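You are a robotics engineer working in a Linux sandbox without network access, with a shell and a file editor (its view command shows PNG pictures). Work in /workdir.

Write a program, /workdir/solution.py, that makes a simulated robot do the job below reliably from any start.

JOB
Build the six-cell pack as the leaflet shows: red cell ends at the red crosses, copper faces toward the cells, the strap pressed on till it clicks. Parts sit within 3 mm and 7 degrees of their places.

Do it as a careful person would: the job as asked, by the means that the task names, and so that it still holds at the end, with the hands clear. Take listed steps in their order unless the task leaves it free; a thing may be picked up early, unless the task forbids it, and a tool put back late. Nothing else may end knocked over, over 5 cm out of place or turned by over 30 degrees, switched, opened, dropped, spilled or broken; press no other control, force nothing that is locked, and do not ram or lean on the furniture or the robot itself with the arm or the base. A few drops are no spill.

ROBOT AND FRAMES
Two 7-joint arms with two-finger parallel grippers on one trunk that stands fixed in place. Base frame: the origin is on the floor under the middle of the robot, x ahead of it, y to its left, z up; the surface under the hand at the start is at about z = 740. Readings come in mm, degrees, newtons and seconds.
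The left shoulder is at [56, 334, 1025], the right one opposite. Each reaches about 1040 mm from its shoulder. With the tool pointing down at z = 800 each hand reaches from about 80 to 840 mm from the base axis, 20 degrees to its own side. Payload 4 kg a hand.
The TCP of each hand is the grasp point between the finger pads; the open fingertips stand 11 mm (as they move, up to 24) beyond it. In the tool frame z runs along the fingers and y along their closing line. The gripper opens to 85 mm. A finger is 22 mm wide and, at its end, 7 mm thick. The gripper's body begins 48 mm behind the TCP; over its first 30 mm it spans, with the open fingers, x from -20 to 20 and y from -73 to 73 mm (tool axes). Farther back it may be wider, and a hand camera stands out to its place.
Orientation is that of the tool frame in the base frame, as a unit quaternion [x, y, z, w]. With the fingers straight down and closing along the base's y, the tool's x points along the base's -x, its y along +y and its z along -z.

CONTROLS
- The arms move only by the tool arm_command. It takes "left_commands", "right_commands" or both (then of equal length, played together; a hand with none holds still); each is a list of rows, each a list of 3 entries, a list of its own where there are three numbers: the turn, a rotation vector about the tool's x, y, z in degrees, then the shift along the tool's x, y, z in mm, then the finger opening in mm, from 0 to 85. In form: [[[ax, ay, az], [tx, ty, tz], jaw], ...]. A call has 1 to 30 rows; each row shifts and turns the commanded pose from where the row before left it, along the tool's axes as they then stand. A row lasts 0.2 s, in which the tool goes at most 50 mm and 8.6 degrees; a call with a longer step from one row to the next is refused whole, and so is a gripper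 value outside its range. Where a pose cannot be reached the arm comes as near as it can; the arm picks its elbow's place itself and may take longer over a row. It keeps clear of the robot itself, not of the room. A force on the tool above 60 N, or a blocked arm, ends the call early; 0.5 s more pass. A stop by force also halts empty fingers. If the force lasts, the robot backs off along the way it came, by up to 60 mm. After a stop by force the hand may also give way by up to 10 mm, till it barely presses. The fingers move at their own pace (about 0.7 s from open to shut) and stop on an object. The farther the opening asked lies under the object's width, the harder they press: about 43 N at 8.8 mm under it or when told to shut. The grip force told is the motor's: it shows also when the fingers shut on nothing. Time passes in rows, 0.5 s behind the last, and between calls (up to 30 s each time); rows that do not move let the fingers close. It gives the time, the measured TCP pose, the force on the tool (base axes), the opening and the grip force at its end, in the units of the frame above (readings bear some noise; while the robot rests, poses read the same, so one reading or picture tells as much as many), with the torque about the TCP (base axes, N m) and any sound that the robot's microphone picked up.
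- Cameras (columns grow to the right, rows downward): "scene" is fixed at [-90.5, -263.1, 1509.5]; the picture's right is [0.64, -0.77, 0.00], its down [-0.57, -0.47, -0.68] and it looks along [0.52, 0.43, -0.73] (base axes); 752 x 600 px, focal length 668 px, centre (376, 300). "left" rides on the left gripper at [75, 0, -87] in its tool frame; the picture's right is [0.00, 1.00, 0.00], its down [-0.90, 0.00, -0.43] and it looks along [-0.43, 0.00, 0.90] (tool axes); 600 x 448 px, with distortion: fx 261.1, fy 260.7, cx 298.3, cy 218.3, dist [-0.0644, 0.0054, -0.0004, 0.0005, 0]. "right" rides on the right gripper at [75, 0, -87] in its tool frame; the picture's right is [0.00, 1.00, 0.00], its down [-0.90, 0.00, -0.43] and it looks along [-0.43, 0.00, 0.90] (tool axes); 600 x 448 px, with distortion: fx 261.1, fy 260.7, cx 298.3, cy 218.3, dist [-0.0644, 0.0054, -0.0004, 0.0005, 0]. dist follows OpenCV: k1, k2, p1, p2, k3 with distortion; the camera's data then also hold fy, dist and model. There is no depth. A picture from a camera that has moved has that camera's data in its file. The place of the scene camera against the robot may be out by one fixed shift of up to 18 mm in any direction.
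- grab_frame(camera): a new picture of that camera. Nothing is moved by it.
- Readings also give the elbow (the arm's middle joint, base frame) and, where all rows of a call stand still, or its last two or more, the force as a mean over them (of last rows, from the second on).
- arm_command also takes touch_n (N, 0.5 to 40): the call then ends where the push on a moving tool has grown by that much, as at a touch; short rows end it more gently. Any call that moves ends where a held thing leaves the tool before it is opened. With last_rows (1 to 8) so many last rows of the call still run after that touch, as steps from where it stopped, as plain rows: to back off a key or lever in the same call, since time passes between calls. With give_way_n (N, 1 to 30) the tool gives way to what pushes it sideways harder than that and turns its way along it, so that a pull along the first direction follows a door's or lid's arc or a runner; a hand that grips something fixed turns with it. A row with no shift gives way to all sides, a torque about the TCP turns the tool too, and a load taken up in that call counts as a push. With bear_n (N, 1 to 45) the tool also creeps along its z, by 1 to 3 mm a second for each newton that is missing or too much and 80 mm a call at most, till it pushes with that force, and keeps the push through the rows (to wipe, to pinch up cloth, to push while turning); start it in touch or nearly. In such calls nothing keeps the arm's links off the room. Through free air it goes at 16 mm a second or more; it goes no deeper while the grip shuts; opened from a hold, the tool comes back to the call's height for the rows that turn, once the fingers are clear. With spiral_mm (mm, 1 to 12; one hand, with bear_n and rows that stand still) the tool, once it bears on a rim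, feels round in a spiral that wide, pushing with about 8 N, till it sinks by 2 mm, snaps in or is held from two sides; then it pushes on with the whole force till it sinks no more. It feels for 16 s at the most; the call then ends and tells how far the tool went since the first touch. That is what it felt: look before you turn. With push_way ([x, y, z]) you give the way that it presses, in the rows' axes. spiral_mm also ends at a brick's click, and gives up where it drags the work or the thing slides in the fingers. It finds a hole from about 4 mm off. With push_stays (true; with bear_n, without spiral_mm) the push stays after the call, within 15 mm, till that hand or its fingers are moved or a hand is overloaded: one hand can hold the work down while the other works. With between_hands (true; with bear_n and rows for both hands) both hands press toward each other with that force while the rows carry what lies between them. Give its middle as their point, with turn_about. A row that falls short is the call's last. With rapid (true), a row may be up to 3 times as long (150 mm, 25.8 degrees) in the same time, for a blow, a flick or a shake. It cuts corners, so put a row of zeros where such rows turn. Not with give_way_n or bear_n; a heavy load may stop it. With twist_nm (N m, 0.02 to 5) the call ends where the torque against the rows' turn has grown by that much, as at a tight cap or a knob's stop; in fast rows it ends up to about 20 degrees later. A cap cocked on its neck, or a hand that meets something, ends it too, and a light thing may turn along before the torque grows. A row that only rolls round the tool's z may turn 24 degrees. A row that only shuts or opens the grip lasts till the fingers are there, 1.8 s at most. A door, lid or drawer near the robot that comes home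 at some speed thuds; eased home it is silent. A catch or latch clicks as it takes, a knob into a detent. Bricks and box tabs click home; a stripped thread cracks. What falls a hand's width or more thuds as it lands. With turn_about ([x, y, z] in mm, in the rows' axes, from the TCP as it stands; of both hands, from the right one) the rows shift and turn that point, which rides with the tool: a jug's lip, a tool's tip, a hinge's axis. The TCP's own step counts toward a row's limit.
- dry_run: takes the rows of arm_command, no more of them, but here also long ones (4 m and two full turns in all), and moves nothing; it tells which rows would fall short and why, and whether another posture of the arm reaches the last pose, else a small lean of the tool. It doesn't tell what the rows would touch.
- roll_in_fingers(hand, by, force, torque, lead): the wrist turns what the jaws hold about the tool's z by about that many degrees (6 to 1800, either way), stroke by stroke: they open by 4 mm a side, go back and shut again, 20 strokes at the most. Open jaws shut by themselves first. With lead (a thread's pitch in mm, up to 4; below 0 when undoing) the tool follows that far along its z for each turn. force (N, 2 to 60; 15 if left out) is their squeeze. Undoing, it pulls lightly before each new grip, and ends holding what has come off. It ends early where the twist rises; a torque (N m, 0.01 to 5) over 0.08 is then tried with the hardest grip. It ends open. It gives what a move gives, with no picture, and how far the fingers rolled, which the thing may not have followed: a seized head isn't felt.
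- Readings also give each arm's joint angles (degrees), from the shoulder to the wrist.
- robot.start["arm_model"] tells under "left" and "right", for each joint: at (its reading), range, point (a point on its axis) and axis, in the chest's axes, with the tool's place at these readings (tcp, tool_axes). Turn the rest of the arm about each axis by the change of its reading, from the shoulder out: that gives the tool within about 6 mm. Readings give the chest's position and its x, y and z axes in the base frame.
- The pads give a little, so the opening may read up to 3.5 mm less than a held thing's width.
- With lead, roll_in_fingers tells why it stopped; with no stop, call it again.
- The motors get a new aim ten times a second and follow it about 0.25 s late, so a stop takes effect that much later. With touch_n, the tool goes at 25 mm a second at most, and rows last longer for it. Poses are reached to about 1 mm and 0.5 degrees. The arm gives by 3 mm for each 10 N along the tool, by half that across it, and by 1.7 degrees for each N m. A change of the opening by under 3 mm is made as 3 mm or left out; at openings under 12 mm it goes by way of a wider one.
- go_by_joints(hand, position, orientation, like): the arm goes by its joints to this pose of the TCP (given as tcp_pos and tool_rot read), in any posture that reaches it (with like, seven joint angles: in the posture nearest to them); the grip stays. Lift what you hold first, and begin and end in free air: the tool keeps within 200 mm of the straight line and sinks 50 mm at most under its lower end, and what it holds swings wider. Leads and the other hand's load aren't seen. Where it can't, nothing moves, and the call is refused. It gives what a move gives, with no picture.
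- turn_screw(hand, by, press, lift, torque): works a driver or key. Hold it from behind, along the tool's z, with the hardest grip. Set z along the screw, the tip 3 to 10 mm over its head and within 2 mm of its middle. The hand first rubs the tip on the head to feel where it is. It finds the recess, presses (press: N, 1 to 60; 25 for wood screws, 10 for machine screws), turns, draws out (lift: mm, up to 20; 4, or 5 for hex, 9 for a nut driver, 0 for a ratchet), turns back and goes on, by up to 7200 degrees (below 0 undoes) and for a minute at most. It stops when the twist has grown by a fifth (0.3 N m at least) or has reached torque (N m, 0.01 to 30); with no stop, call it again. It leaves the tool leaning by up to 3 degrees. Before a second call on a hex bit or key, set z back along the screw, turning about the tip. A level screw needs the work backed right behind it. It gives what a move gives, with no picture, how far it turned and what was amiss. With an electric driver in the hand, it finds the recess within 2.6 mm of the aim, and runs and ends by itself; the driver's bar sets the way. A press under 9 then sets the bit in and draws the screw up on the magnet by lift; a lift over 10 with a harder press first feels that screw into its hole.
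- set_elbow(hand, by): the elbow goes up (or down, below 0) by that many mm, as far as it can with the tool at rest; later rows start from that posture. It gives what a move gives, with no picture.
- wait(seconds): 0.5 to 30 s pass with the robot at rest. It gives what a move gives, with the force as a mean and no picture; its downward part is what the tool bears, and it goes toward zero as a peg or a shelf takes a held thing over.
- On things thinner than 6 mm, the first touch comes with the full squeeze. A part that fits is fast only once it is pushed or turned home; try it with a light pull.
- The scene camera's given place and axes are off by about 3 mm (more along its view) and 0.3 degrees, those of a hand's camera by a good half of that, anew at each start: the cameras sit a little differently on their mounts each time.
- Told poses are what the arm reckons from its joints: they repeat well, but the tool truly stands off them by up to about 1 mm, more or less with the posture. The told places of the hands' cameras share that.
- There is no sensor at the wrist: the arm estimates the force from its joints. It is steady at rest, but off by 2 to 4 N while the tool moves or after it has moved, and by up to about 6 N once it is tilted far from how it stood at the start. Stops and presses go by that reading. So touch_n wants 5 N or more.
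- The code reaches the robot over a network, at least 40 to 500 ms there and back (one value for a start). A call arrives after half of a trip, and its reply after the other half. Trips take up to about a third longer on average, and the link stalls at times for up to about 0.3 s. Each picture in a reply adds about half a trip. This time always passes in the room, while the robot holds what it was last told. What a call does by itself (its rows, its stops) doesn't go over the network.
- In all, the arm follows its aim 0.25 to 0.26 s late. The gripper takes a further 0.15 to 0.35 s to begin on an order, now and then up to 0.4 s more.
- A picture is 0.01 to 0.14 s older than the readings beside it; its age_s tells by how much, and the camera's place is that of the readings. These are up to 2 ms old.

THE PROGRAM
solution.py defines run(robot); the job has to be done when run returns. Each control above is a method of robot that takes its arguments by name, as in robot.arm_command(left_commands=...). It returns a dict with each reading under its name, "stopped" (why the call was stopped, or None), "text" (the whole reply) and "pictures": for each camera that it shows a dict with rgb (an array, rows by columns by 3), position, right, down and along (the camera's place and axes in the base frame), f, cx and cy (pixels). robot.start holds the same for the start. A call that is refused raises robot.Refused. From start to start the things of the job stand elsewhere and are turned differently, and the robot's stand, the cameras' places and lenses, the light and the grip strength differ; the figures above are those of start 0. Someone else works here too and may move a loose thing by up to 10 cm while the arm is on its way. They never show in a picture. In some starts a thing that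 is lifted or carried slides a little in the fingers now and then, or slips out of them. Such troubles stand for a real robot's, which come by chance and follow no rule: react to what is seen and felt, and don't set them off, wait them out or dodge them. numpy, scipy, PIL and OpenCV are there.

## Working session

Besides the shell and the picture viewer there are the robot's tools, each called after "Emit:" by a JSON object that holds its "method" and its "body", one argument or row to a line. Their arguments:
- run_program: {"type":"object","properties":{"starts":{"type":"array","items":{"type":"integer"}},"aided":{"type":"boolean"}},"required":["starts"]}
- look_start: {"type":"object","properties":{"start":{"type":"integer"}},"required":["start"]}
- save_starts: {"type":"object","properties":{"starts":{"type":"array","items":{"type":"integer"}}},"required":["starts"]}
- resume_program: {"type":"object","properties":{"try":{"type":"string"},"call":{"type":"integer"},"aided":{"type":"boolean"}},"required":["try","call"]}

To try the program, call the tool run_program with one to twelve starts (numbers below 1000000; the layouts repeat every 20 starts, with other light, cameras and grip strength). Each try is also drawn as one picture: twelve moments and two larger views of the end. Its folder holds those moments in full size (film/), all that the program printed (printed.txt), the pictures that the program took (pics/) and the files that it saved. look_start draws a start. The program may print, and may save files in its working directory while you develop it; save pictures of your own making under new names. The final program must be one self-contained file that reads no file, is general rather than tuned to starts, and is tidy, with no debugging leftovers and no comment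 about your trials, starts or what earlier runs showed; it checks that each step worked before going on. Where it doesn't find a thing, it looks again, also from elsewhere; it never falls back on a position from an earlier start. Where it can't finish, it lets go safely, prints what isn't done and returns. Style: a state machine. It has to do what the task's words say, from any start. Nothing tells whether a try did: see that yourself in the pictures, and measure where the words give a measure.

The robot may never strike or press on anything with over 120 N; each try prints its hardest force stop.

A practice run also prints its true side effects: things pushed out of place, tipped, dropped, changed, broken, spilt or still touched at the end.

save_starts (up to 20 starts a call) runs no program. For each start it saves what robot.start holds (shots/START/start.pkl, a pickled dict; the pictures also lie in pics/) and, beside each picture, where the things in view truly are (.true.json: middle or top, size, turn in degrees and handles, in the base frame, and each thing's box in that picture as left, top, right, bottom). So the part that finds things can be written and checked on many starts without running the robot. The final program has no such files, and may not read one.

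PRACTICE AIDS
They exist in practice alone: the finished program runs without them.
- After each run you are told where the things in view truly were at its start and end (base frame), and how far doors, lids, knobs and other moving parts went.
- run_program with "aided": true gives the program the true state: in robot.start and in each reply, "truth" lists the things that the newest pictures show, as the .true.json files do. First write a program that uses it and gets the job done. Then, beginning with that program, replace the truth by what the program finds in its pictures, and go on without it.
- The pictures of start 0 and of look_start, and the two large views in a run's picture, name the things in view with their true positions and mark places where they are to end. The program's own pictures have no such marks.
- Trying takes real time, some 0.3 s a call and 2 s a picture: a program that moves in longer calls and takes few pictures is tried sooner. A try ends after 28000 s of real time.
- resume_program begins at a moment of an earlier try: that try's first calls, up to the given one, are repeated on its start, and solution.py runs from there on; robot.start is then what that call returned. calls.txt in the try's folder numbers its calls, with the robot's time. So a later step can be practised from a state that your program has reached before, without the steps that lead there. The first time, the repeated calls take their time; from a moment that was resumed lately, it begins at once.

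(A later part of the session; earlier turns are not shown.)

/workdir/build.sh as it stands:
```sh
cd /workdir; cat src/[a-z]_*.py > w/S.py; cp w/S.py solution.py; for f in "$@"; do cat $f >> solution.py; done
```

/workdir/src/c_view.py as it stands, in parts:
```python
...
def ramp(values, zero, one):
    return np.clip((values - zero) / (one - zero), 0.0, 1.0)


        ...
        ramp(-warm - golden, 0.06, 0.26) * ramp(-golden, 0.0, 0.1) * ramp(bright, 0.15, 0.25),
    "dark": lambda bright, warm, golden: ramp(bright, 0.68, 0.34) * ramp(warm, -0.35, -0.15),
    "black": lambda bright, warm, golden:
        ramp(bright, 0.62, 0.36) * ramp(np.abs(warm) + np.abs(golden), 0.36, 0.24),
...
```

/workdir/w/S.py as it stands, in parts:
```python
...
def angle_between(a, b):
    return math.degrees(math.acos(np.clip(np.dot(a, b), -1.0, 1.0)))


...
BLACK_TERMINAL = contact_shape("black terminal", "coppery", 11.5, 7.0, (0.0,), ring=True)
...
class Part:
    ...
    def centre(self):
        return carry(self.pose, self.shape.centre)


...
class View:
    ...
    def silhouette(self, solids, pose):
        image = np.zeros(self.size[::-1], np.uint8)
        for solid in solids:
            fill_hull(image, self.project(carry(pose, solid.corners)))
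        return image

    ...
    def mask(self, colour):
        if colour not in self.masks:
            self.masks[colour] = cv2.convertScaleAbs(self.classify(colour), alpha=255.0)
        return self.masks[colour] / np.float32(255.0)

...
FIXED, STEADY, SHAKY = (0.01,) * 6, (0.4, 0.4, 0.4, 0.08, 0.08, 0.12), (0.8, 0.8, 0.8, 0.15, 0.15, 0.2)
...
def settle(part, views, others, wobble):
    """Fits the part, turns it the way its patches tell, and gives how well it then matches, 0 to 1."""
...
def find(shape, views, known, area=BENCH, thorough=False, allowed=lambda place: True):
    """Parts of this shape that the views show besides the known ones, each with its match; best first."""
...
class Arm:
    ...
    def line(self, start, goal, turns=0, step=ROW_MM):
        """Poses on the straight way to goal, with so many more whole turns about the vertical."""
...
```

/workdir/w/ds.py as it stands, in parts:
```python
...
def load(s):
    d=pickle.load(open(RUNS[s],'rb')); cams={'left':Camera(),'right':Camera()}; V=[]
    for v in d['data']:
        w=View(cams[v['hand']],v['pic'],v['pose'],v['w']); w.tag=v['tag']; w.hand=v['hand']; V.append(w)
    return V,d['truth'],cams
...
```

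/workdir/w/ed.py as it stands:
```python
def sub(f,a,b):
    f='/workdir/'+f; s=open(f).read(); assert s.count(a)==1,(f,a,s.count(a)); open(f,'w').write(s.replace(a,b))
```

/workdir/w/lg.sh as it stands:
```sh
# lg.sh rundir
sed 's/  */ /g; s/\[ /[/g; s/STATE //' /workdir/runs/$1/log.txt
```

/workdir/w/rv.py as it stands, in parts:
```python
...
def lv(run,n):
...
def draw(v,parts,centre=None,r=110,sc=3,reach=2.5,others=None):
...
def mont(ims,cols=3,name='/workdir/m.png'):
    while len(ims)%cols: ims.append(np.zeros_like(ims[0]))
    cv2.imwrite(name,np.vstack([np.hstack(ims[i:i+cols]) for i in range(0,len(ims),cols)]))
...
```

Emit:
{"method": "run_program", "body": {
  "starts": [60,66,68,73,74,76,77,79],
  "aided": true
}}

```text
start 60: the program ran to its end; ended at 1204 s after 826 calls; force stops 0; side effects: none; picture: runs/022_start60/film.png
truly, at the start (base frame, mm): green cell middle [420.0, 109.0, 759.0], turned -90.0 degrees; green cell middle [420.0, 63.0, 759.0], turned -90.0 degrees; green cell middle [420.0, 17.0, 759.0], turned -90.0 degrees; green cell middle [419.0, -29.0, 759.0], turned -90.0 degrees; green cell middle [419.0, -75.0, 759.0], turned -90.0 degrees; green cell middle [419.0, -118.0, 759.0], turned -90.0 degrees; cell link middle [292.0, 211.0, 758.0], turned -134.0 degrees; cell link middle [504.0, 136.0, 745.0], turned 37.0 degrees; cell link middle [280.0, 93.0, 758.0], turned 68.0 degrees; cell link middle [649.0, 251.0, 758.0], turned 158.0 degrees; cell link middle [267.0, -73.0, 758.0], turned 144.0 degrees; red terminal middle [274.0, -199.0, 759.0], turned 94.0 degrees; black terminal middle [235.0, 105.0, 759.0], turned 70.0 degrees; cell strap middle [340.0, 0.0, 749.0], turned -81.0 degrees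; leaflet middle [710.0, -45.0, 873.0], turned -98.0 degrees; cell cradle middle [512.0, -10.0, 759.0], turned -90.0 degrees
truly, at the end (base frame, mm): green cell middle [520.0, 32.0, 756.0], turned -92.0 degrees; green cell middle [522.0, 59.0, 756.0], turned 88.0 degrees; green cell middle [519.0, 5.0, 756.0], turned 89.0 degrees; green cell middle [518.0, -22.0, 756.0], turned -92.0 degrees; green cell middle [517.0, -49.0, 756.0], turned 89.0 degrees; green cell middle [516.0, -76.0, 756.0], turned -92.0 degrees; cell link middle [544.0, -63.0, 763.0], turned 88.0 degrees; cell link middle [491.0, -35.0, 763.0], turned -92.0 degrees; cell link middle [492.0, 19.0, 763.0], turned -92.0 degrees; cell link middle [547.0, -10.0, 763.0], turned 88.0 degrees; cell link middle [549.0, 44.0, 763.0], turned 88.0 degrees; red terminal middle [494.0, 59.0, 764.0], turned -92.0 degrees; black terminal middle [489.0, -75.0, 764.0], turned -92.0 degrees; cell strap middle [519.0, -9.0, 778.0], turned -92.0 degrees; white lamp lens middle [428.0, -546.0, 746.0], turned -90.0 degrees; white lamp lens middle [358.0, -551.0, 746.0], turned -90.0 degrees
1 of 14: cell seated
2 of 14: cell seated
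3 of 14: cell seated
4 of 14: cell seated
5 of 14: cell seated
6 of 14: cell seated
7 of 14: link seated
8 of 14: link seated
9 of 14: link seated
set_down: the part left the fingers
10 of 14: link seated
grasp: the fingers missed the link
11 of 14: link seated
12 of 14: black terminal seated
13 of 14: red terminal seated
14 of 14: strap seated
the pack is built
[1203.5 c123] end pictures 126 troubles 2 moves 22

start 66: the program ran to its end; ended at 1198 s after 729 calls; force stops 0; side effects: none; picture: runs/022_start66/film.png
truly, at the start (base frame, mm): green cell middle [528.0, 151.0, 759.0], turned -90.0 degrees; green cell middle [528.0, 105.0, 759.0], turned -90.0 degrees; green cell middle [528.0, 59.0, 759.0], turned -90.0 degrees; green cell middle [527.0, 13.0, 759.0], turned -90.0 degrees; green cell middle [527.0, -33.0, 759.0], turned -90.0 degrees; green cell middle [527.0, -75.0, 759.0], turned -90.0 degrees; cell link middle [446.0, 183.0, 758.0], turned 119.0 degrees; cell link middle [401.0, 68.0, 758.0], turned 72.0 degrees; cell link middle [358.0, 198.0, 758.0], turned -73.0 degrees; cell link middle [588.0, 213.0, 747.0], turned 129.0 degrees; cell link middle [391.0, -45.0, 758.0], turned 66.0 degrees; red terminal middle [669.0, -225.0, 759.0], turned -126.0 degrees; black terminal middle [656.0, -197.0, 745.0], turned -57.0 degrees; cell strap middle [460.0, 31.0, 749.0], turned -96.0 degrees; body post middle [538.0, 339.0, 778.0], turned -90.0 degrees; aerial tube middle [586.0, 339.0, 797.0], turned -90.0 degrees
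truly, at the end (base frame, mm): green cell middle [621.0, 105.0, 756.0], turned 90.0 degrees; green cell middle [621.0, -29.0, 756.0], turned -90.0 degrees; green cell middle [621.0, 79.0, 756.0], turned -91.0 degrees; green cell middle [621.0, 25.0, 756.0], turned -90.0 degrees; green cell middle [621.0, -2.0, 756.0], turned 89.0 degrees; green cell middle [621.0, 52.0, 756.0], turned 90.0 degrees; cell link middle [648.0, 39.0, 763.0], turned 90.0 degrees; cell link middle [649.0, 92.0, 763.0], turned 90.0 degrees; cell link middle [593.0, 65.0, 763.0], turned -90.0 degrees; cell link middle [593.0, 11.0, 763.0], turned -90.0 degrees; cell link middle [649.0, -16.0, 763.0], turned 90.0 degrees; red terminal middle [593.0, 105.0, 764.0], turned -90.0 degrees; black terminal middle [593.0, -29.0, 764.0], turned -91.0 degrees; cell strap middle [621.0, 38.0, 778.0], turned -90.0 degrees; pack strap middle [438.0, 553.0, 749.0], turned -90.0 degrees; buffer brace middle [378.0, 575.0, 748.0], turned 0.0 degrees
1 of 14: cell seated
2 of 14: cell seated
3 of 14: cell seated
4 of 14: cell seated
5 of 14: cell seated
6 of 14: cell seated
7 of 14: link seated
8 of 14: link seated
9 of 14: link seated
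10 of 14: link seated
aim: the part left the fingers
11 of 14: link seated
12 of 14: black terminal seated
aim: the part left the fingers
13 of 14: red terminal seated
14 of 14: strap seated
the pack is built
[1198.0 c80] end pictures 104 troubles 2 moves 19

start 68: the program ran to its end; ended at 1113 s after 813 calls; force stops 0; side effects: none; picture: runs/022_start68/film.png
truly, at the start (base frame, mm): green cell middle [442.0, 166.0, 759.0], turned -88.0 degrees; green cell middle [443.0, 120.0, 759.0], turned -88.0 degrees; green cell middle [445.0, 74.0, 759.0], turned -88.0 degrees; green cell middle [447.0, 28.0, 759.0], turned -88.0 degrees; green cell middle [449.0, -18.0, 759.0], turned -88.0 degrees; green cell middle [451.0, -60.0, 759.0], turned -88.0 degrees; cell link middle [441.0, 291.0, 749.0], turned -138.0 degrees; cell link middle [363.0, 244.0, 758.0], turned 149.0 degrees; cell link middle [312.0, 125.0, 758.0], turned 160.0 degrees; cell link middle [503.0, 150.0, 758.0], turned 93.0 degrees; cell link middle [607.0, -138.0, 758.0], turned -81.0 degrees; red terminal middle [319.0, 53.0, 759.0], turned 154.0 degrees; black terminal middle [356.0, -104.0, 759.0], turned 142.0 degrees; cell strap middle [370.0, 36.0, 749.0], turned -89.0 degrees; terminal board middle [512.0, -155.0, 746.0], turned -90.0 degrees; aerial tube middle [536.0, 339.0, 797.0], turned -90.0 degrees
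truly, at the end (base frame, mm): green cell middle [564.0, -27.0, 756.0], turned -90.0 degrees; green cell middle [564.0, -1.0, 756.0], turned 90.0 degrees; green cell middle [566.0, 79.0, 756.0], turned -91.0 degrees; green cell middle [566.0, 107.0, 756.0], turned 89.0 degrees; green cell middle [566.0, 53.0, 756.0], turned 89.0 degrees; green cell middle [565.0, 26.0, 756.0], turned -91.0 degrees; cell link middle [537.0, 13.0, 763.0], turned -91.0 degrees; cell link middle [538.0, 66.0, 763.0], turned -91.0 degrees; cell link middle [592.0, -15.0, 763.0], turned 89.0 degrees; cell link middle [593.0, 39.0, 763.0], turned 89.0 degrees; cell link middle [594.0, 93.0, 763.0], turned 89.0 degrees; red terminal middle [319.0, 53.0, 759.0], turned 154.0 degrees; black terminal middle [423.0, -113.0, 751.0], turned -158.0 degrees; cell strap middle [370.0, 36.0, 749.0], turned -89.0 degrees; pack strap middle [388.0, 553.0, 749.0], turned -90.0 degrees; white lamp lens middle [408.0, -501.0, 746.0], turned -90.0 degrees
grasp: the part left the fingers
1 of 14: cell seated
2 of 14: cell seated
3 of 14: cell seated
4 of 14: cell seated
5 of 14: cell seated
6 of 14: cell seated
7 of 14: link seated
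8 of 14: link seated
9 of 14: link seated
10 of 14: link seated
11 of 14: link seated
aim: the part left the fingers
a black terminal is not where it was
a black terminal is not where it was
a black terminal is missing
a black terminal is missing
not done: black terminal, red terminal, strap
[1113.3 c136] end pictures 142 troubles 2 moves 17

start 73: the program ran to its end; ended at 1083 s after 623 calls; force stops 0; side effects: none; picture: runs/022_start73/film.png
truly, at the start (base frame, mm): green cell middle [397.0, 99.0, 759.0], turned -92.0 degrees; green cell middle [395.0, 53.0, 759.0], turned -92.0 degrees; green cell middle [393.0, 7.0, 759.0], turned -92.0 degrees; green cell middle [391.0, -39.0, 759.0], turned -92.0 degrees; green cell middle [389.0, -85.0, 759.0], turned -92.0 degrees; green cell middle [387.0, -127.0, 759.0], turned -92.0 degrees; cell link middle [465.0, 134.0, 758.0], turned 152.0 degrees; cell link middle [327.0, 192.0, 758.0], turned 68.0 degrees; cell link middle [623.0, 235.0, 758.0], turned 166.0 degrees; cell link middle [543.0, 128.0, 747.0], turned 132.0 degrees; cell link middle [329.0, -243.0, 758.0], turned -122.0 degrees; red terminal middle [537.0, -296.0, 759.0], turned -148.0 degrees; black terminal middle [264.0, -168.0, 759.0], turned 95.0 degrees; cell strap middle [263.0, 5.0, 749.0], turned -97.0 degrees; terminal board middle [462.0, -205.0, 746.0], turned -90.0 degrees; tall blue damper stay middle [550.0, 291.0, 774.0], turned -90.0 degrees
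truly, at the end (base frame, mm): green cell middle [514.0, -23.0, 756.0], turned -90.0 degrees; green cell middle [515.0, 58.0, 756.0], turned 91.0 degrees; green cell middle [514.0, 31.0, 756.0], turned -90.0 degrees; green cell middle [514.0, 4.0, 756.0], turned 89.0 degrees; green cell middle [514.0, -50.0, 756.0], turned 90.0 degrees; green cell middle [515.0, -76.0, 756.0], turned -90.0 degrees; cell link middle [542.0, -9.0, 763.0], turned 90.0 degrees; cell link middle [542.0, -63.0, 763.0], turned 90.0 degrees; cell link middle [542.0, 44.0, 763.0], turned 90.0 degrees; cell link middle [487.0, -36.0, 763.0], turned -90.0 degrees; cell link middle [486.0, 18.0, 763.0], turned -90.0 degrees; red terminal middle [486.0, 57.0, 764.0], turned -90.0 degrees; black terminal middle [487.0, -77.0, 764.0], turned -90.0 degrees; cell strap middle [514.0, -9.0, 778.0], turned -90.0 degrees; white lamp lens middle [428.0, -546.0, 746.0], turned -90.0 degrees; white lamp lens middle [358.0, -551.0, 746.0], turned -90.0 degrees
1 of 14: cell seated
2 of 14: cell seated
3 of 14: cell seated
4 of 14: cell seated
5 of 14: cell seated
6 of 14: cell seated
7 of 14: link seated
8 of 14: link seated
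9 of 14: link seated
10 of 14: link seated
11 of 14: link seated
12 of 14: black terminal seated
13 of 14: red terminal seated
14 of 14: strap seated
the pack is built
[1082.5 c69] end pictures 92 troubles 0 moves 16

start 74: the program ran to its end; ended at 1153 s after 801 calls; force stops 0; side effects: none; picture: runs/022_start74/film.png
truly, at the start (base frame, mm): green cell middle [455.0, 153.0, 759.0], turned -90.0 degrees; green cell middle [455.0, 107.0, 759.0], turned -90.0 degrees; green cell middle [455.0, 61.0, 759.0], turned -90.0 degrees; green cell middle [455.0, 15.0, 759.0], turned -90.0 degrees; green cell middle [455.0, -31.0, 759.0], turned -90.0 degrees; green cell middle [455.0, -73.0, 759.0], turned -90.0 degrees; cell link middle [304.0, 60.0, 758.0], turned 21.0 degrees; cell link middle [458.0, 219.0, 758.0], turned -115.0 degrees; cell link middle [654.0, 265.0, 766.0], turned 71.0 degrees; cell link middle [508.0, 205.0, 758.0], turned -91.0 degrees; cell link middle [322.0, -151.0, 758.0], turned 169.0 degrees; red terminal middle [377.0, -130.0, 759.0], turned -45.0 degrees; black terminal middle [452.0, -165.0, 767.0], turned 27.0 degrees; cell strap middle [383.0, 62.0, 749.0], turned -98.0 degrees; aerial tube middle [536.0, 339.0, 797.0], turned -90.0 degrees; body post middle [488.0, 339.0, 778.0], turned -90.0 degrees
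truly, at the end (base frame, mm): green cell middle [569.0, -30.0, 756.0], turned -91.0 degrees; green cell middle [571.0, 77.0, 756.0], turned -92.0 degrees; green cell middle [571.0, 104.0, 756.0], turned 89.0 degrees; green cell middle [571.0, 51.0, 756.0], turned 89.0 degrees; green cell middle [570.0, 24.0, 756.0], turned -91.0 degrees; green cell middle [570.0, -4.0, 756.0], turned 89.0 degrees; cell link middle [597.0, -17.0, 763.0], turned 89.0 degrees; cell link middle [599.0, 90.0, 763.0], turned 90.0 degrees; cell link middle [542.0, 11.0, 763.0], turned -91.0 degrees; cell link middle [598.0, 37.0, 763.0], turned 89.0 degrees; cell link middle [543.0, 64.0, 763.0], turned -90.0 degrees; red terminal middle [377.0, -130.0, 759.0], turned -45.0 degrees; black terminal middle [452.0, -165.0, 767.0], turned 27.0 degrees; cell strap middle [383.0, 62.0, 749.0], turned -98.0 degrees; white lamp lens middle [408.0, -501.0, 746.0], turned -90.0 degrees; white lamp lens middle [478.0, -496.0, 746.0], turned -90.0 degrees
1 of 14: cell seated
2 of 14: cell seated
3 of 14: cell seated
4 of 14: cell seated
5 of 14: cell seated
6 of 14: cell seated
7 of 14: link seated
aim: the part left the fingers
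8 of 14: link seated
9 of 14: link seated
10 of 14: link seated
11 of 14: link seated
a black terminal is not where it was
a black terminal is not where it was
a black terminal is missing
no grip suits a black terminal
no grip suits a black terminal
a black terminal is not where it was
a black terminal is not where it was
not done: black terminal, red terminal, strap
[1152.5 c133] end pictures 144 troubles 1 moves 17

start 76: the program ran to its end; ended at 967 s after 651 calls; force stops 0; side effects: none; picture: runs/022_start76/film.png
truly, at the start (base frame, mm): green cell middle [453.0, 157.0, 759.0], turned -84.0 degrees; green cell middle [458.0, 111.0, 759.0], turned -84.0 degrees; green cell middle [463.0, 65.0, 759.0], turned -84.0 degrees; green cell middle [468.0, 20.0, 759.0], turned -84.0 degrees; green cell middle [473.0, -26.0, 759.0], turned -84.0 degrees; green cell middle [478.0, -68.0, 759.0], turned -84.0 degrees; cell link middle [583.0, 282.0, 758.0], turned 178.0 degrees; cell link middle [496.0, 284.0, 747.0], turned -42.0 degrees; cell link middle [300.0, 142.0, 758.0], turned 110.0 degrees; cell link middle [392.0, 196.0, 758.0], turned 71.0 degrees; cell link middle [372.0, -183.0, 758.0], turned 171.0 degrees; red terminal middle [584.0, -202.0, 759.0], turned 59.0 degrees; black terminal middle [320.0, 35.0, 759.0], turned -74.0 degrees; cell strap middle [390.0, -21.0, 749.0], turned -90.0 degrees; body post middle [488.0, 399.0, 778.0], turned -90.0 degrees; body post middle [488.0, 339.0, 778.0], turned -90.0 degrees
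truly, at the end (base frame, mm): green cell middle [567.0, -29.0, 756.0], turned -89.0 degrees; green cell middle [565.0, 106.0, 756.0], turned 91.0 degrees; green cell middle [565.0, 79.0, 756.0], turned -89.0 degrees; green cell middle [565.0, 52.0, 756.0], turned 91.0 degrees; green cell middle [566.0, 26.0, 756.0], turned -89.0 degrees; green cell middle [566.0, -2.0, 756.0], turned 91.0 degrees; cell link middle [594.0, 39.0, 763.0], turned 91.0 degrees; cell link middle [539.0, 11.0, 763.0], turned -89.0 degrees; cell link middle [594.0, -15.0, 763.0], turned 91.0 degrees; cell link middle [537.0, 65.0, 763.0], turned -89.0 degrees; cell link middle [593.0, 92.0, 763.0], turned 91.0 degrees; red terminal middle [537.0, 105.0, 764.0], turned -89.0 degrees; black terminal middle [539.0, -29.0, 764.0], turned -89.0 degrees; cell strap middle [566.0, 39.0, 778.0], turned -89.0 degrees; white lamp lens middle [408.0, -501.0, 746.0], turned -90.0 degrees; white lamp lens middle [478.0, -496.0, 746.0], turned -90.0 degrees
1 of 14: cell seated
2 of 14: cell seated
3 of 14: cell seated
4 of 14: cell seated
5 of 14: cell seated
6 of 14: cell seated
7 of 14: link seated
8 of 14: link seated
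9 of 14: link seated
10 of 14: link seated
11 of 14: link seated
12 of 14: black terminal seated
13 of 14: red terminal seated
a strap is not where it was
14 of 14: strap seated
the pack is built
[ 966.5 c71] end pictures 97 troubles 0 moves 17

start 77: the program ran to its end; ended at 870 s after 635 calls; force stops 0; side effects: none; picture: runs/022_start77/film.png
truly, at the start (base frame, mm): green cell middle [459.0, 55.0, 759.0], turned -92.0 degrees; green cell middle [457.0, 9.0, 759.0], turned -92.0 degrees; green cell middle [456.0, -37.0, 759.0], turned -92.0 degrees; green cell middle [454.0, -83.0, 759.0], turned -92.0 degrees; green cell middle [452.0, -129.0, 759.0], turned -92.0 degrees; green cell middle [451.0, -171.0, 759.0], turned -92.0 degrees; cell link middle [311.0, -42.0, 758.0], turned 86.0 degrees; cell link middle [295.0, 113.0, 758.0], turned 114.0 degrees; cell link middle [379.0, 71.0, 758.0], turned 165.0 degrees; cell link middle [635.0, 75.0, 758.0], turned 73.0 degrees; cell link middle [651.0, -311.0, 746.0], turned -79.0 degrees; red terminal middle [516.0, 77.0, 759.0], turned -98.0 degrees; black terminal middle [639.0, -101.0, 759.0], turned -3.0 degrees; cell strap middle [379.0, -100.0, 749.0], turned -89.0 degrees; terminal board middle [547.0, -265.0, 746.0], turned -97.0 degrees; reflector middle [478.0, -380.0, 746.0], turned -90.0 degrees
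truly, at the end (base frame, mm): green cell middle [566.0, -128.0, 756.0], turned -91.0 degrees; green cell middle [566.0, 6.0, 756.0], turned 90.0 degrees; green cell middle [566.0, -21.0, 756.0], turned -91.0 degrees; green cell middle [566.0, -48.0, 756.0], turned 90.0 degrees; green cell middle [566.0, -74.0, 756.0], turned -90.0 degrees; green cell middle [566.0, -101.0, 756.0], turned 90.0 degrees; cell link middle [594.0, -60.0, 763.0], turned 90.0 degrees; cell link middle [593.0, -114.0, 763.0], turned 90.0 degrees; cell link middle [593.0, -7.0, 763.0], turned 90.0 degrees; cell link middle [538.0, -34.0, 763.0], turned -90.0 degrees; cell link middle [538.0, -87.0, 763.0], turned -90.0 degrees; red terminal middle [538.0, 7.0, 764.0], turned -90.0 degrees; black terminal middle [539.0, -128.0, 764.0], turned -90.0 degrees; cell strap middle [566.0, -61.0, 778.0], turned 90.0 degrees; yellow lamp lens middle [408.0, -529.0, 746.0], turned -90.0 degrees; white lamp lens middle [408.0, -601.0, 746.0], turned -90.0 degrees
1 of 14: cell seated
2 of 14: cell seated
3 of 14: cell seated
4 of 14: cell seated
5 of 14: cell seated
6 of 14: cell seated
7 of 14: link seated
8 of 14: link seated
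9 of 14: link seated
10 of 14: link seated
11 of 14: link seated
12 of 14: black terminal seated
13 of 14: red terminal seated
14 of 14: strap seated
the pack is built
[ 870.1 c71] end pictures 94 troubles 0 moves 17

start 79: the program ran to its end; ended at 854 s after 631 calls; force stops 0; side effects: none; picture: runs/022_start79/film.png
truly, at the start (base frame, mm): green cell middle [455.0, 53.0, 759.0], turned -90.0 degrees; green cell middle [455.0, 7.0, 759.0], turned -90.0 degrees; green cell middle [455.0, -39.0, 759.0], turned -90.0 degrees; green cell middle [455.0, -85.0, 759.0], turned -90.0 degrees; green cell middle [455.0, -131.0, 759.0], turned -90.0 degrees; green cell middle [455.0, -173.0, 759.0], turned -90.0 degrees; cell link middle [317.0, 69.0, 758.0], turned -107.0 degrees; cell link middle [406.0, 148.0, 746.0], turned -57.0 degrees; cell link middle [360.0, 218.0, 758.0], turned 177.0 degrees; cell link middle [532.0, 76.0, 758.0], turned -35.0 degrees; cell link middle [361.0, -309.0, 758.0], turned -77.0 degrees; red terminal middle [673.0, -302.0, 759.0], turned -159.0 degrees; black terminal middle [310.0, -110.0, 759.0], turned 88.0 degrees; cell strap middle [379.0, -46.0, 749.0], turned 96.0 degrees; body post middle [488.0, 239.0, 778.0], turned -90.0 degrees; aerial tube middle [536.0, 239.0, 797.0], turned -90.0 degrees
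truly, at the end (base frame, mm): green cell middle [568.0, -72.0, 756.0], turned -90.0 degrees; green cell middle [569.0, 7.0, 756.0], turned 90.0 degrees; green cell middle [569.0, -18.0, 756.0], turned -90.0 degrees; green cell middle [569.0, -46.0, 756.0], turned 89.0 degrees; green cell middle [568.0, -100.0, 756.0], turned 90.0 degrees; green cell middle [568.0, -126.0, 756.0], turned -90.0 degrees; cell link middle [597.0, -60.0, 763.0], turned 90.0 degrees; cell link middle [541.0, -32.0, 763.0], turned -90.0 degrees; cell link middle [596.0, -113.0, 763.0], turned 90.0 degrees; cell link middle [597.0, -6.0, 763.0], turned 90.0 degrees; cell link middle [541.0, -86.0, 763.0], turned -90.0 degrees; red terminal middle [541.0, 8.0, 764.0], turned -90.0 degrees; black terminal middle [541.0, -126.0, 764.0], turned -91.0 degrees; cell strap middle [569.0, -59.0, 778.0], turned -90.0 degrees; yellow lamp lens middle [408.0, -529.0, 746.0], turned -90.0 degrees; white lamp lens middle [408.0, -601.0, 746.0], turned -90.0 degrees
1 of 14: cell seated
2 of 14: cell seated
3 of 14: cell seated
4 of 14: cell seated
5 of 14: cell seated
6 of 14: cell seated
7 of 14: link seated
8 of 14: link seated
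9 of 14: link seated
10 of 14: link seated
11 of 14: link seated
12 of 14: black terminal seated
13 of 14: red terminal seated
14 of 14: strap seated
the pack is built
[ 854.2 c68] end pictures 96 troubles 0 moves 18
```

```bash
cd /workdir; python w/ins.py 022_start68 022_start74 | grep -v " cell t" | cut -c1-250; bash w/lg.sh 022_start74 | awk -F'[][]' '$2+0>740' | grep -v "survey\|truth *$" | grep -v "yaw.* q .*survey" | grep -v "view [0-9]* \(left\|right\) \[[0-9. -]* 9[579]0\.\]" | cut -c1-190 | head -70
```

```text
== 022_start68
 <survey> <find_cradle> <locate> <calibrate> <locate>
445 link t0 l g0 c13 s6 ex0.95 | held 0.95/53 [-0. 0.1 1.2] C0.90 gap8.8 gap0.9 C0.96[1.5 -0.3 0. ] sits 0.92/44 f0.98
497 link t0 r g0 c29 s7 ex0.96 | held 0.93/53 [-0.1 -0.1 0.7] C0.98 gap8.6 gap0.8 C0.96[1. -0.8 0. ] sits 0.92/35 f0.99
554 link t1 r g1 c26 s8 ex0.98 | held 0.74/42 [0.1 -0.1 4.6] C0.89 gap0.1 C0.59[-1. -0.1 0.7] sits 0.79/31 f1.00
591 link t1 r g1 c30 s9 ex0.99 | held 0.75/18 [-0.1 -0.1 0. ] C0.96 gap8.0 gap0.4 C0.93[0.9 -0.2 0.1] sits 0.79/38 f0.99
639 link t95 l g10 c150 STOP ex0.92 <set_down> | held 0.97/33 [-0.1 -0.1 1.1]
685 link t90 l g27 c81 STOP ex0.93 <set_down> | held 0.98/51 [0.1 0.2 0.2]
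728 link t0 l g1 c4 s10 ex1.00 | held 0.83/20 [-0. 0.1 0.8] C0.98 gap0.3 C0.92[0.5 0.1 0.2] sits 0.79/30 f0.99
764 blac t0 l g1 c1 s11 ex1.00 !!aim the part left the fingers <recover> <search> <survey> <find_cradle> <locate>
861 blac t11 l g1 c9 s11 ex0.46 <search> <survey> <find_cradle> <locate>
958 blac t89 l g13 c209 STOP ex0.00 <search> <survey> <find_cradle> <locate> <inspect> <survey> <finish>
== 022_start74
 <survey> <find_cradle> <locate> <calibrate> <locate>
417 link t2 l g0 c5 s6 ex0.93 | held 0.95/53 [-0.1 0.2 0.7] C0.97 gap8.6 gap0.5 C0.97[1.3 -0.5 -0. ] sits 0.96/45 f0.99
470 link t1 l g0 c9 s7 ex0.98 !!aim the part left the fingers <recover> <search>
510 link t0 l g0 c10 s7 ex0.98 | held 0.96/54 [-0. 0.3 1.4] C0.97 gap7.5 gap-0.6 C0.96[0.3 -0.4 -0.2] sits 0.92/35 f1.00
565 link t0 r g0 c18 s8 ex0.98 | held 0.96/54 [-0. 0.2 0.3] C0.96 gap0.0 C0.98[-0. 0. -0.2] sits 0.97/37 f0.97
612 link t0 l g1 c18 s9 ex0.98 | held 0.92/22 [-0.1 0.2 0.1] C0.98 gap9.6 gap7.3 gap7.2 | held 0.77/20 [-0.1 -0.1 0.1] C0.97 gap9.5 gap1.8 C0.84[3.1 -0.8 -0.1] sits 0.81/39 f0.98
707 link t1 l g0 c30 s10 ex0.92 | held 0.95/53 [-0.1 0. 0.1] C0.85 gap10.2 gap0.6 C0.92[0.6 -0.2 -0. ] sits 1.00/39 f0.94
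767 blac t1 r g1 c9 s11 ex0.59 <search>
800 blac t2 r g0 c10 s11 ex0.60 <search> <survey> <find_cradle> <locate> <inspect> <survey> <find_cradle> <locate> <survey> <find_cradle> <locate>
1054 blac t0 l g1 c11 s11 ex0.51 <search>
1094 blac t1 l g0 c42 s11 ex0.74
1111 blac t0 r g1 c69 s11 ex0.57 <search> <survey> <finish>
[742.6] view 75 left [541. 11. 838.] yaw -181 q 34 47 -32
[742.6] truth cradle 570 37 759 y-91 t0; l link 542 11 806 y-91 t0;
[742.6] held link True first 0.95 53 best 0.95 of 1 at [541.5 11. 805.5] dtool [-0.1 0. 0.1] [0. 0.1 0.1]
[742.6] fit cradle 1 0.85 329 at [569.4 37.1 758.8] d [-0.5 0.3 -0.4] [0. 0. 0.]
[742.6] sense 1.76
[744.3] insert
[744.3] stopped: touch [] w 20.0 F [1.2, -1.5, 0.3]
[750.1] feel off [0.7 0.1 13.2] Fz 0 w 20.0
[759.1] feel off [0.5 0.2 3.6] Fz 4 w 20.0
[759.1] release
[764.9] verify
[767.9] view 76 left [540. 10. 852.] yaw -181 q 34 46 -32
[767.9] truth cradle 570 37 759 y-91 t0; l link 542 11 763 y-91 t0;
[767.9] fit cradle 1 0.92 367 at [570. 36.9 758.8] d [0.6 -0.2 -0. ] [0. 0. 0.2]
[767.9] sits 10 True 1.00 39 fill 0.94 sense 0.03 off [0.3 0.4 -0. 0.2 -0. -0.2]
[767.9] choose
[767.9] move black terminal [452.23 -165.22 767.51] tilt 1 right grip 1 cost 9 seat 11
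[767.9] examine
[780.3] view 77 right [398. -216. 882.] yaw -242 q 32 20 -70
[780.3] truth rminal 452 -165 767 y27 t0;
[783.5] view 78 right [445. -154. 857.] yaw -243 q 36 29 -75
[783.5] truth rminal 452 -165 767 y27 t0;
[783.5] settle black terminal 0.59 sense 0.59 at [452.6 -166.1 768.5] d [0.4 -0.8 1. ] [1.2 2.7 -0.3] tilt 3.3
[783.5] search
[793.6] view 79 right [442. -250. 910.] yaw -0 q -22 28 144
[797.2] view 80 right [442. -81. 910.] yaw 0 q 5 35 122
[800.6] view 81 right [382. -166. 910.] yaw -0 q -10 25 129
[800.6] settle red terminal 0.92 sense 0.05 at [376.6 -130.8 760.7] d [-0.3 -0.1 1.5] [-0.2 0.2 -0.5] tilt 0.2
[800.6] find black terminal [('0.68', [452, -165, 768])]
[800.6] choose
[800.6] move black terminal [451.87 -165.11 768.07] tilt 2 right grip 0 cost 10 seat 11
[800.6] examine
[806.1] view 82 right [382. -180. 884.] yaw -62 q 1 24 77
[806.1] truth rminal 452 -165 767 y27 t0;
[809.4] view 83 right [460. -179. 859.] yaw -62 q 2 34 79
[809.4] truth rminal 452 -165 767 y27 t0;
[809.4] settle black terminal 0.60 sense 0.91 at [451.8 -164.4 768.2] d [-0. 0.7 0.2] [0.1 -0.6 -0.4] tilt 1.0
[809.4] search
[814.0] view 84 right [442. -250. 910.] yaw 0 q -22 28 143
[817.6] view 85 right [442. -80. 910.] yaw -0 q 5 35 122
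[820.8] view 86 right [382. -164. 909.] yaw -0 q -10 25 128
[820.8] settle red terminal 0.90 sense 0.05 at [376.6 -130.9 760.3] d [0. -0.1 -0.4] [0.1 0. -0.3] tilt 0.1
[820.8] find black terminal [('0.66', [452, -165, 768])]
[878.3] find_cradle
[878.3] find cradle [('0.73', [571, 37, 761]), ('0.31', [691, -345, 763])]
[878.3] locate
[878.3] find strap [('1.00', [383, 61, 751])]
[878.3] find red terminal [('0.96', [377, -131, 759]), ('0.38', [601, 399, 774]), ('0.32', [440, 400, 762]), ('0.31', [439, 339, 758])]
[878.3] find black terminal [('0.66', [452, -165, 768]), ('0.44', [370, 412, 755]), ('0.36', [596, 338, 754]), ('0.32', [489, 335, 766])]
[878.3] find black terminal [('0.66', [452, -165, 768]), ('0.44', [370, 412, 755]), ('0.39', [507, 467, 746]), ('0.36', [596, 338, 754]), ('0.32', [489, 335, 766])]
[878.3] loose [('str', [383, 61, 751]), ('red', [377, -131, 759])] pack [570.58 36.68 740. -0.01 -0.04 -0.68]
[878.3] choose
[878.3] inspect
[906.4] view 101 left [586. -23. 875.] yaw 0 q 26 54 137
[906.4] truth cradle 570 37 759 y-91 t0;
[909.6] view 102 left [586. 97. 875.] yaw 0 q 13 46 144
[909.6] truth cradle 570 37 759 y-91 t0;
[912.9] view 103 left [526. 38. 875.] yaw 0 q 21 43 136
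[912.9] truth cradle 570 37 759 y-91 t0;
[920.3] view 104 left [595. 37. 875.] yaw -180 q 39 50 -16
[920.3] truth cradle 570 37 759 y-91 t0;
[920.3] fit cradle 4 0.81 727 at [570.2 37.1 759.2] d [-0.4 0.4 0.2] [-0. -0. -0.1]
[920.3] sits 11 False 0.00 0 fill 9.00 sense 9.00 off [-0.4 0.4 0.2 -0. -0. -0.1]
[920.3] sits 0 True 0.80 117 fill 0.98 sense 1.86 off [0.1 0.4 0.3 0. 0.2 -0.4]
[920.3] sits 1 True 0.78 36 fill 0.97 sense 1.87 off [-0.3 -0.2 -0.1 -0. -0.1 -0.4]
[920.3] sits 2 True 0.76 35 fill 0.97 sense 1.94 off [0.6 0.5 -0.1 -0. -0.1 -0.4]
[920.3] sits 3 True 0.47 37 fill 0.97 sense 1.96 off [-0.1 -0. -0.3 -0. -0.1 -0.3]
[920.3] sits 4 True 0.63 39 fill 0.96 sense 1.88 off [0.6 -0.3 -0.1 -0. -0. 0.5]
[920.3] sits 5 True 0.77 113 fill 0.96 sense 1.81 off [-0.1 -0.4 0.2 -0. -0.2 0.3]
[920.3] sits 6 True 0.86 99 fill 0.95 sense 0.26 off [-0. 0.3 0.2 -0.2 0.4 -0.4]
```

```bash
cd /workdir/w; bash lg.sh 022_start68 | awk -F'[][]' '$2+0>764 && $2+0<1000' | grep -v "view [0-9]* \(left\|right\) \[[0-9. -]* 9[579][0-9]\.\]" | grep "view\|truth .*rminal\|black\|TROUBLE" | cut -c1-210; cat > t10.py <<'E'
from rv import *
def panel(run,ns,pose=None,r=45,sc=4):
    ims=[]
    for n in ns:
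        v=lv(run,n); p=v.part if pose is None else Part(BLACK_TERMINAL,pose)
        ims.append(draw(v,[p],p.centre,r,sc))
    for n in ns:
        v=lv(run,n); p=v.part if pose is None else Part(BLACK_TERMINAL,pose)
        m=v.mask('black terminal'); v.rgb=np.dstack([m]*3)*v.level*1.4
        ims.append(draw(v,[],p.centre,r,sc))
    return ims
if __name__=='__main__':
    mont(panel('022_start74',(77,78,82,83)),4)
E
python t10.py
```

```text
[764.7] view 81 left [535. 13. 854.] yaw -1 q 34 46 148
[764.7] move black terminal [355.61 -104.09 759.89] tilt 0 left grip 1 cost 1 seat 11
[776.6] view 82 left [424. -131. 874.] yaw -128 q 62 46 -92
[776.6] truth rminal 356 -104 759 y142 t0;
[779.5] view 83 left [347. -115. 850.] yaw -128 q 69 41 -96
[779.5] truth rminal 356 -104 759 y142 t0;
[779.5] settle black terminal 1.00 sense 0.64 at [356.2 -103.5 760.6] d [0.6 0.6 0.7] [0.1 0. 1.1] tilt 0.2
[793.5] TROUBLE aim the part left the fingers
[802.9] view 84 left [440. -158. 910.] yaw 0 q 38 53 112
[806.2] view 85 left [440. 12. 911.] yaw 0 q 16 38 118
[809.1] view 86 left [380. -73. 910.] yaw 0 q 29 41 107
[809.1] find black terminal [('0.40', [425, -115, 749])]
[832.2] view 92 left [340. 150. 969.] yaw -0 q -5 13 135
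[836.0] view 93 left [374. 410. 969.] yaw 30 q -37 9 159
[841.0] view 94 right [520. -490. 969.] yaw -35 q -40 32 149
[861.4] find black terminal [('0.48', [425, -109, 762]), ('0.47', [372, 418, 755]), ('0.33', [595, 338, 755])]
[861.4] find black terminal [('0.48', [425, -109, 762]), ('0.47', [372, 418, 755]), ('0.36', [508, 467, 742]), ('0.34', [555, 474, 742]), ('0.33', [595, 338, 755])]
[861.4] move black terminal [424.78 -109.21 762.35] tilt 11 left grip 1 cost 9 seat 11
[890.1] view 101 left [488. -84. 878.] yaw -234 q 44 41 -1
[890.1] truth rminal 423 -113 751 y-158 t90;
[893.0] view 102 left [412. -96. 853.] yaw -234 q 52 38 -10
[893.0] truth rminal 423 -113 751 y-158 t90;
[893.0] settle black terminal 0.46 sense 0.04 at [430.7 -111.5 761.4] d [6. -2.3 -0.9] [10.5 16.4 2.8] tilt 9.6
[899.3] view 103 left [416. -194. 911.] yaw 0 q 42 56 108
[902.7] view 104 left [414. -24. 911.] yaw 0 q 20 40 111
[905.6] view 105 left [355. -110. 910.] yaw 0 q 34 43 102
[905.6] find black terminal [('0.62', [429, -109, 759])]
[922.5] view 109 left [560. -0. 949.] yaw 0 q 17 50 130
[958.2] view 119 right [375. -430. 949.] yaw -30 q -34 11 163
[958.2] find black terminal [('0.59', [366, 412, 775]), ('0.50', [428, -108, 759])]
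[958.2] move black terminal [366.45 411.78 774.87] tilt 89 left grip 13 cost 209 STOP [299.73 -123.4 748.24] up -0.1
[983.0] view 120 left [400. 342. 876.] yaw -180 q -3 43 -1
[983.0] truth rminal 423 -113 751 y-158 t90;
[986.0] view 121 left [364. 412. 851.] yaw -180 q -10 43 5
[986.0] truth rminal 423 -113 751 y-158 t90;
[986.0] settle black terminal 0.00 sense -0.47 at [364.1 412.3 772.3] d [-2.3 0.5 -2.6] [-1. 4.2 -10.4] tilt 90.8
[993.4] view 122 left [400. 334. 910.] yaw 30 q -34 20 132
```

View /workdir/m.png

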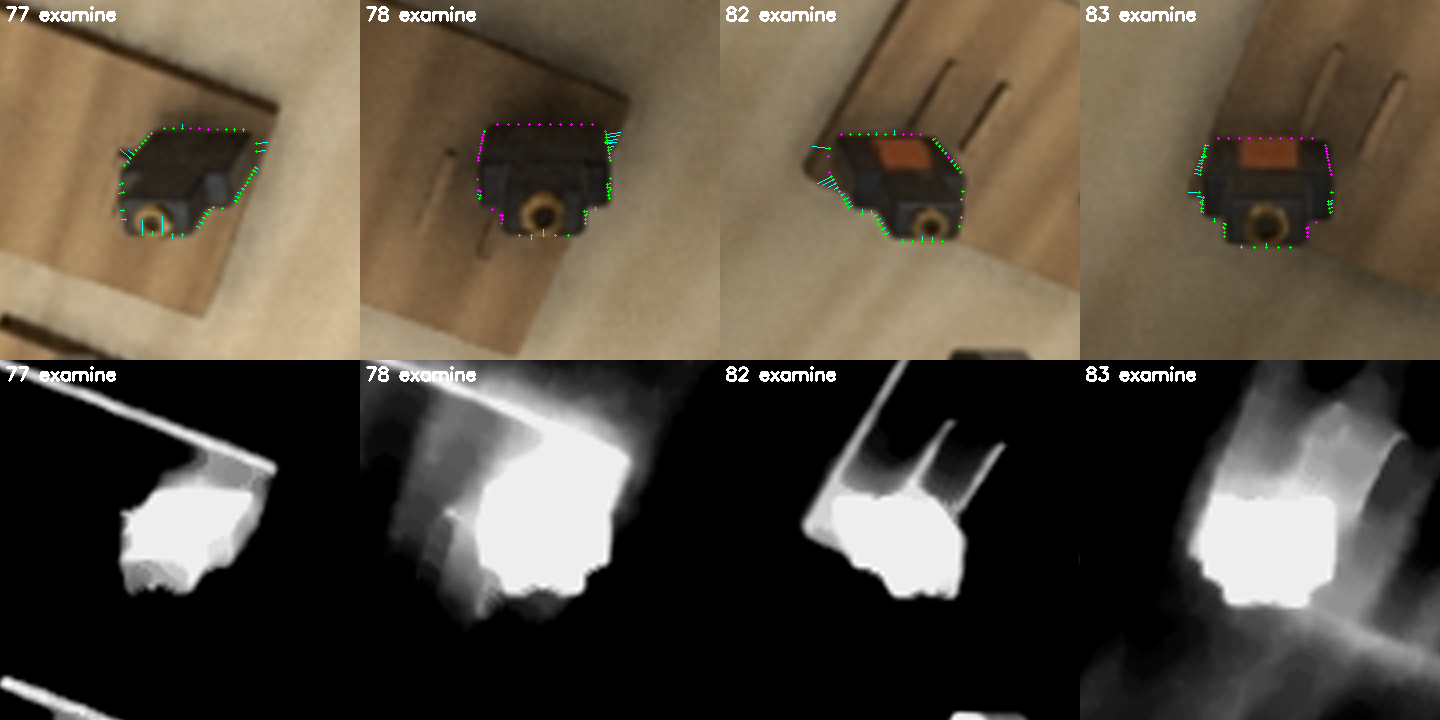

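```bash
cd /workdir/w; cat > t11.py <<'E'
from rv import *
import glob
data=[]
for rd in sorted(glob.glob('/workdir/runs/0[12][247]_*')):
    run=rd.split('/')[-1]; fs=sorted(glob.glob(rd+'/v*.pkl')); 
    meta=[(int(f[-7:-4]),pickle.load(open(f,'rb'))) for f in fs]
    ex=[n for n,d in meta if d['state']=='examine' and d['part'] and d['part'][0]=='black terminal']
    for n in ex:
        if n+1 not in ex or (n-1 in ex and (run,n-1) in [(a,b) for a,b,*_ in data]): continue
        vs=[lv(run,n),lv(run,n+1)]; p=vs[0].part
        m=settle(p,vs,[],STEADY)
        T=[t for t in (vs[0].d['truth'] or []) if t['name']=='black terminal']
        err=np.linalg.norm(p.centre-T[0]['centre']) if T else -1
        print(run,n,'%.2f'%m,p.centre.round(),'err %.1f'%err)
        if 0<=err<3: data.append((run,n,p.pose))
pickle.dump(data,open('bt.pkl','wb'))
E
python t11.py; cat > t12.py <<'E'
from rv import *
data=pickle.load(open('bt.pkl','rb'))
H=np.zeros((2,2,200,200))
for run,n,pose in data:
    for k in (n,n+1):
        v=lv(run,k); s=v.silhouette(BLACK_TERMINAL.solids,pose)
        ins=(cv2.erode(s,np.ones((5,5),np.uint8))>0)&(v.clear>0)&(v.mask('coppery')<0.3); out=(cv2.dilate(s,np.ones((19,19),np.uint8))>0)&(cv2.dilate(s,np.ones((7,7),np.uint8))==0)&(v.clear>0)
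        b,w,g=v.tints
        for i,m in enumerate((ins,out)):
            H[0,i]+=np.histogram2d(b[m],(w+g)[m],200,[[0,1],[-0.3,0.7]])[0]
            H[1,i]+=np.histogram2d(b[m],w[m],200,[[0,1],[-0.3,0.7]])[0]
ims=[]
for h in H:
    im=np.dstack([np.zeros((200,200)),np.log1p(h[1])*50,np.log1p(h[0])*50]).clip(0,255).astype(np.uint8)
    im=cv2.resize(im,None,fx=3,fy=3,interpolation=0)
    for k in range(10):
        cv2.line(im,(0,60*k),(600,60*k),(90,60,60)); cv2.line(im,(60*k,0),(60*k,600),(90,60,60))
        cv2.putText(im,'%.1f'%(k/10),(0,60*k+12),0,0.4,(255,255,255)); cv2.putText(im,'%.1f'%(k/10-0.3),(60*k,595),0,0.4,(255,255,255))
    ims.append(im)
mont(ims,2)
E
python t12.py
```

```text
014_start24 71 1.00 [ 282. -136.  760.] err 1.2
014_start29 94 0.89 [ 564. -219.  760.] err 1.5
014_start31 98 1.00 [279.  23. 761.] err 1.9
017_start42 107 1.00 [251.  -7. 760.] err 1.3
017_start43 119 1.00 [352. -18. 760.] err 1.4
017_start47 90 0.99 [ 462. -231.  760.] err 0.8
017_start50 77 0.99 [ 561. -193.  760.] err 0.5
017_start52 77 0.99 [ 305. -156.  760.] err 1.6
022_start60 111 0.95 [235. 104. 760.] err 0.9
022_start66 78 0.74 [ 655. -196.  746.] err 1.6
022_start66 81 0.92 [374.  55. 746.] err 0.7
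022_start66 84 0.97 [372.  57. 761.] err 1.9
022_start68 82 1.00 [ 356. -103.  761.] err 1.7
022_start68 101 0.46 [ 431. -111.  761.] err 13.1
022_start68 120 0.00 [364. 412. 772.] err 529.0
022_start73 77 0.98 [ 266. -167.  760.] err 2.3
022_start74 77 0.59 [ 453. -166.  768.] err 1.9
022_start74 82 0.60 [ 452. -164.  768.] err 1.4
022_start74 133 0.51 [ 452. -165.  767.] err 0.4
022_start74 138 0.74 [ 452. -164.  767.] err 1.2
022_start74 140 0.57 [ 452. -166.  767.] err 0.7
022_start76 77 1.00 [320.  35. 759.] err 0.4
022_start77 77 0.91 [ 639. -102.  759.] err 0.8
022_start79 81 0.92 [ 310. -110.  760.] err 0.8
```

View /workdir/m.png

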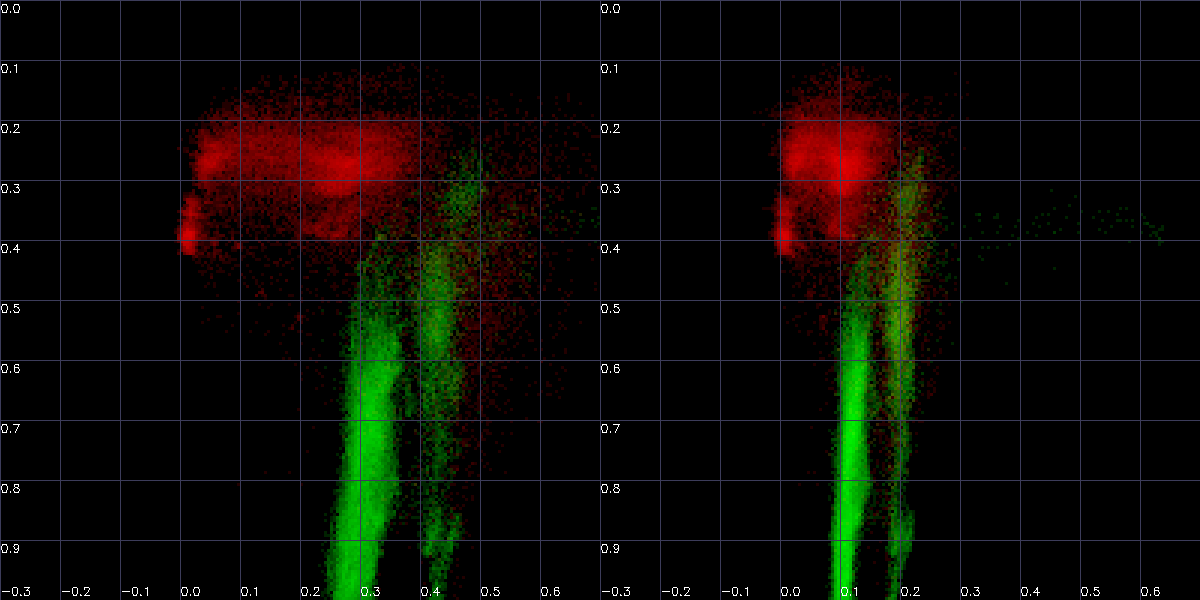

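```bash
cd /workdir/w; python - <<'E'
from ed import sub
sub('src/c_view.py','''    "dark": lambda bright, warm, golden: ramp(bright, 0.68, 0.34) * ramp(warm, -0.35, -0.15),''','''    "dark": lambda bright, warm, golden:
        ramp(bright + 0.3 * ramp(warm, 0.13, 0.22), 0.66, 0.34) * ramp(warm, -0.35, -0.15),''')
E
cd ..; bash build.sh; cd w; python t11.py; cat > t13.py <<'E'
from t10 import *
for ns in ((84,85,86),(103,104,105),(101,102)):
    vs=[lv('022_start68',n) for n in ns]; v=vs[0]
    known=[p for p in v.loose if p.shape is not BLACK_TERMINAL]+[v.pack]
    F=find(BLACK_TERMINAL,vs,known,(280,580,-300,80),True)
    print([(round(m,2),p.centre.round(),round(angle_between(p.pose[:3,2],[0,0,1]))) for m,p in F])
    if ns[0]==84: pose=F[0][1].pose
mont(panel('022_start68',(84,85,101,102),pose),4)
E
python t13.py
```

```text
014_start24 71 0.97 [ 282. -136.  760.] err 1.2
014_start29 94 0.85 [ 564. -219.  760.] err 1.3
014_start31 98 0.94 [279.  23. 761.] err 1.8
017_start42 107 0.94 [251.  -7. 760.] err 1.2
017_start43 119 0.94 [352. -18. 760.] err 1.4
017_start47 90 0.95 [ 462. -231.  760.] err 0.7
017_start50 77 0.98 [ 561. -193.  760.] err 0.6
017_start52 77 0.99 [ 305. -156.  760.] err 1.6
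022_start60 111 0.93 [235. 104. 760.] err 0.9
022_start66 78 0.79 [ 655. -196.  746.] err 1.6
022_start66 81 0.89 [374.  55. 746.] err 0.7
022_start66 84 0.93 [372.  57. 761.] err 1.7
022_start68 82 0.94 [ 356. -103.  760.] err 1.5
022_start68 101 0.57 [ 431. -112.  761.] err 13.0
022_start68 120 0.29 [369. 412. 774.] err 528.3
022_start73 77 0.94 [ 266. -167.  760.] err 2.3
022_start74 77 0.77 [ 452. -166.  769.] err 2.4
022_start74 82 0.89 [ 452. -164.  768.] err 1.6
022_start74 133 0.77 [ 452. -165.  767.] err 0.3
022_start74 138 0.89 [ 452. -164.  768.] err 1.4
022_start74 140 0.78 [ 452. -165.  768.] err 1.4
022_start76 77 0.89 [320.  35. 759.] err 0.3
022_start77 77 0.85 [ 639. -102.  759.] err 0.9
022_start79 81 0.89 [ 310. -110.  760.] err 0.8
[(np.float64(0.44), array([ 425., -116.,  748.]), 90)]
[(np.float64(0.55), array([ 427., -110.,  759.]), 30)]
[]
```

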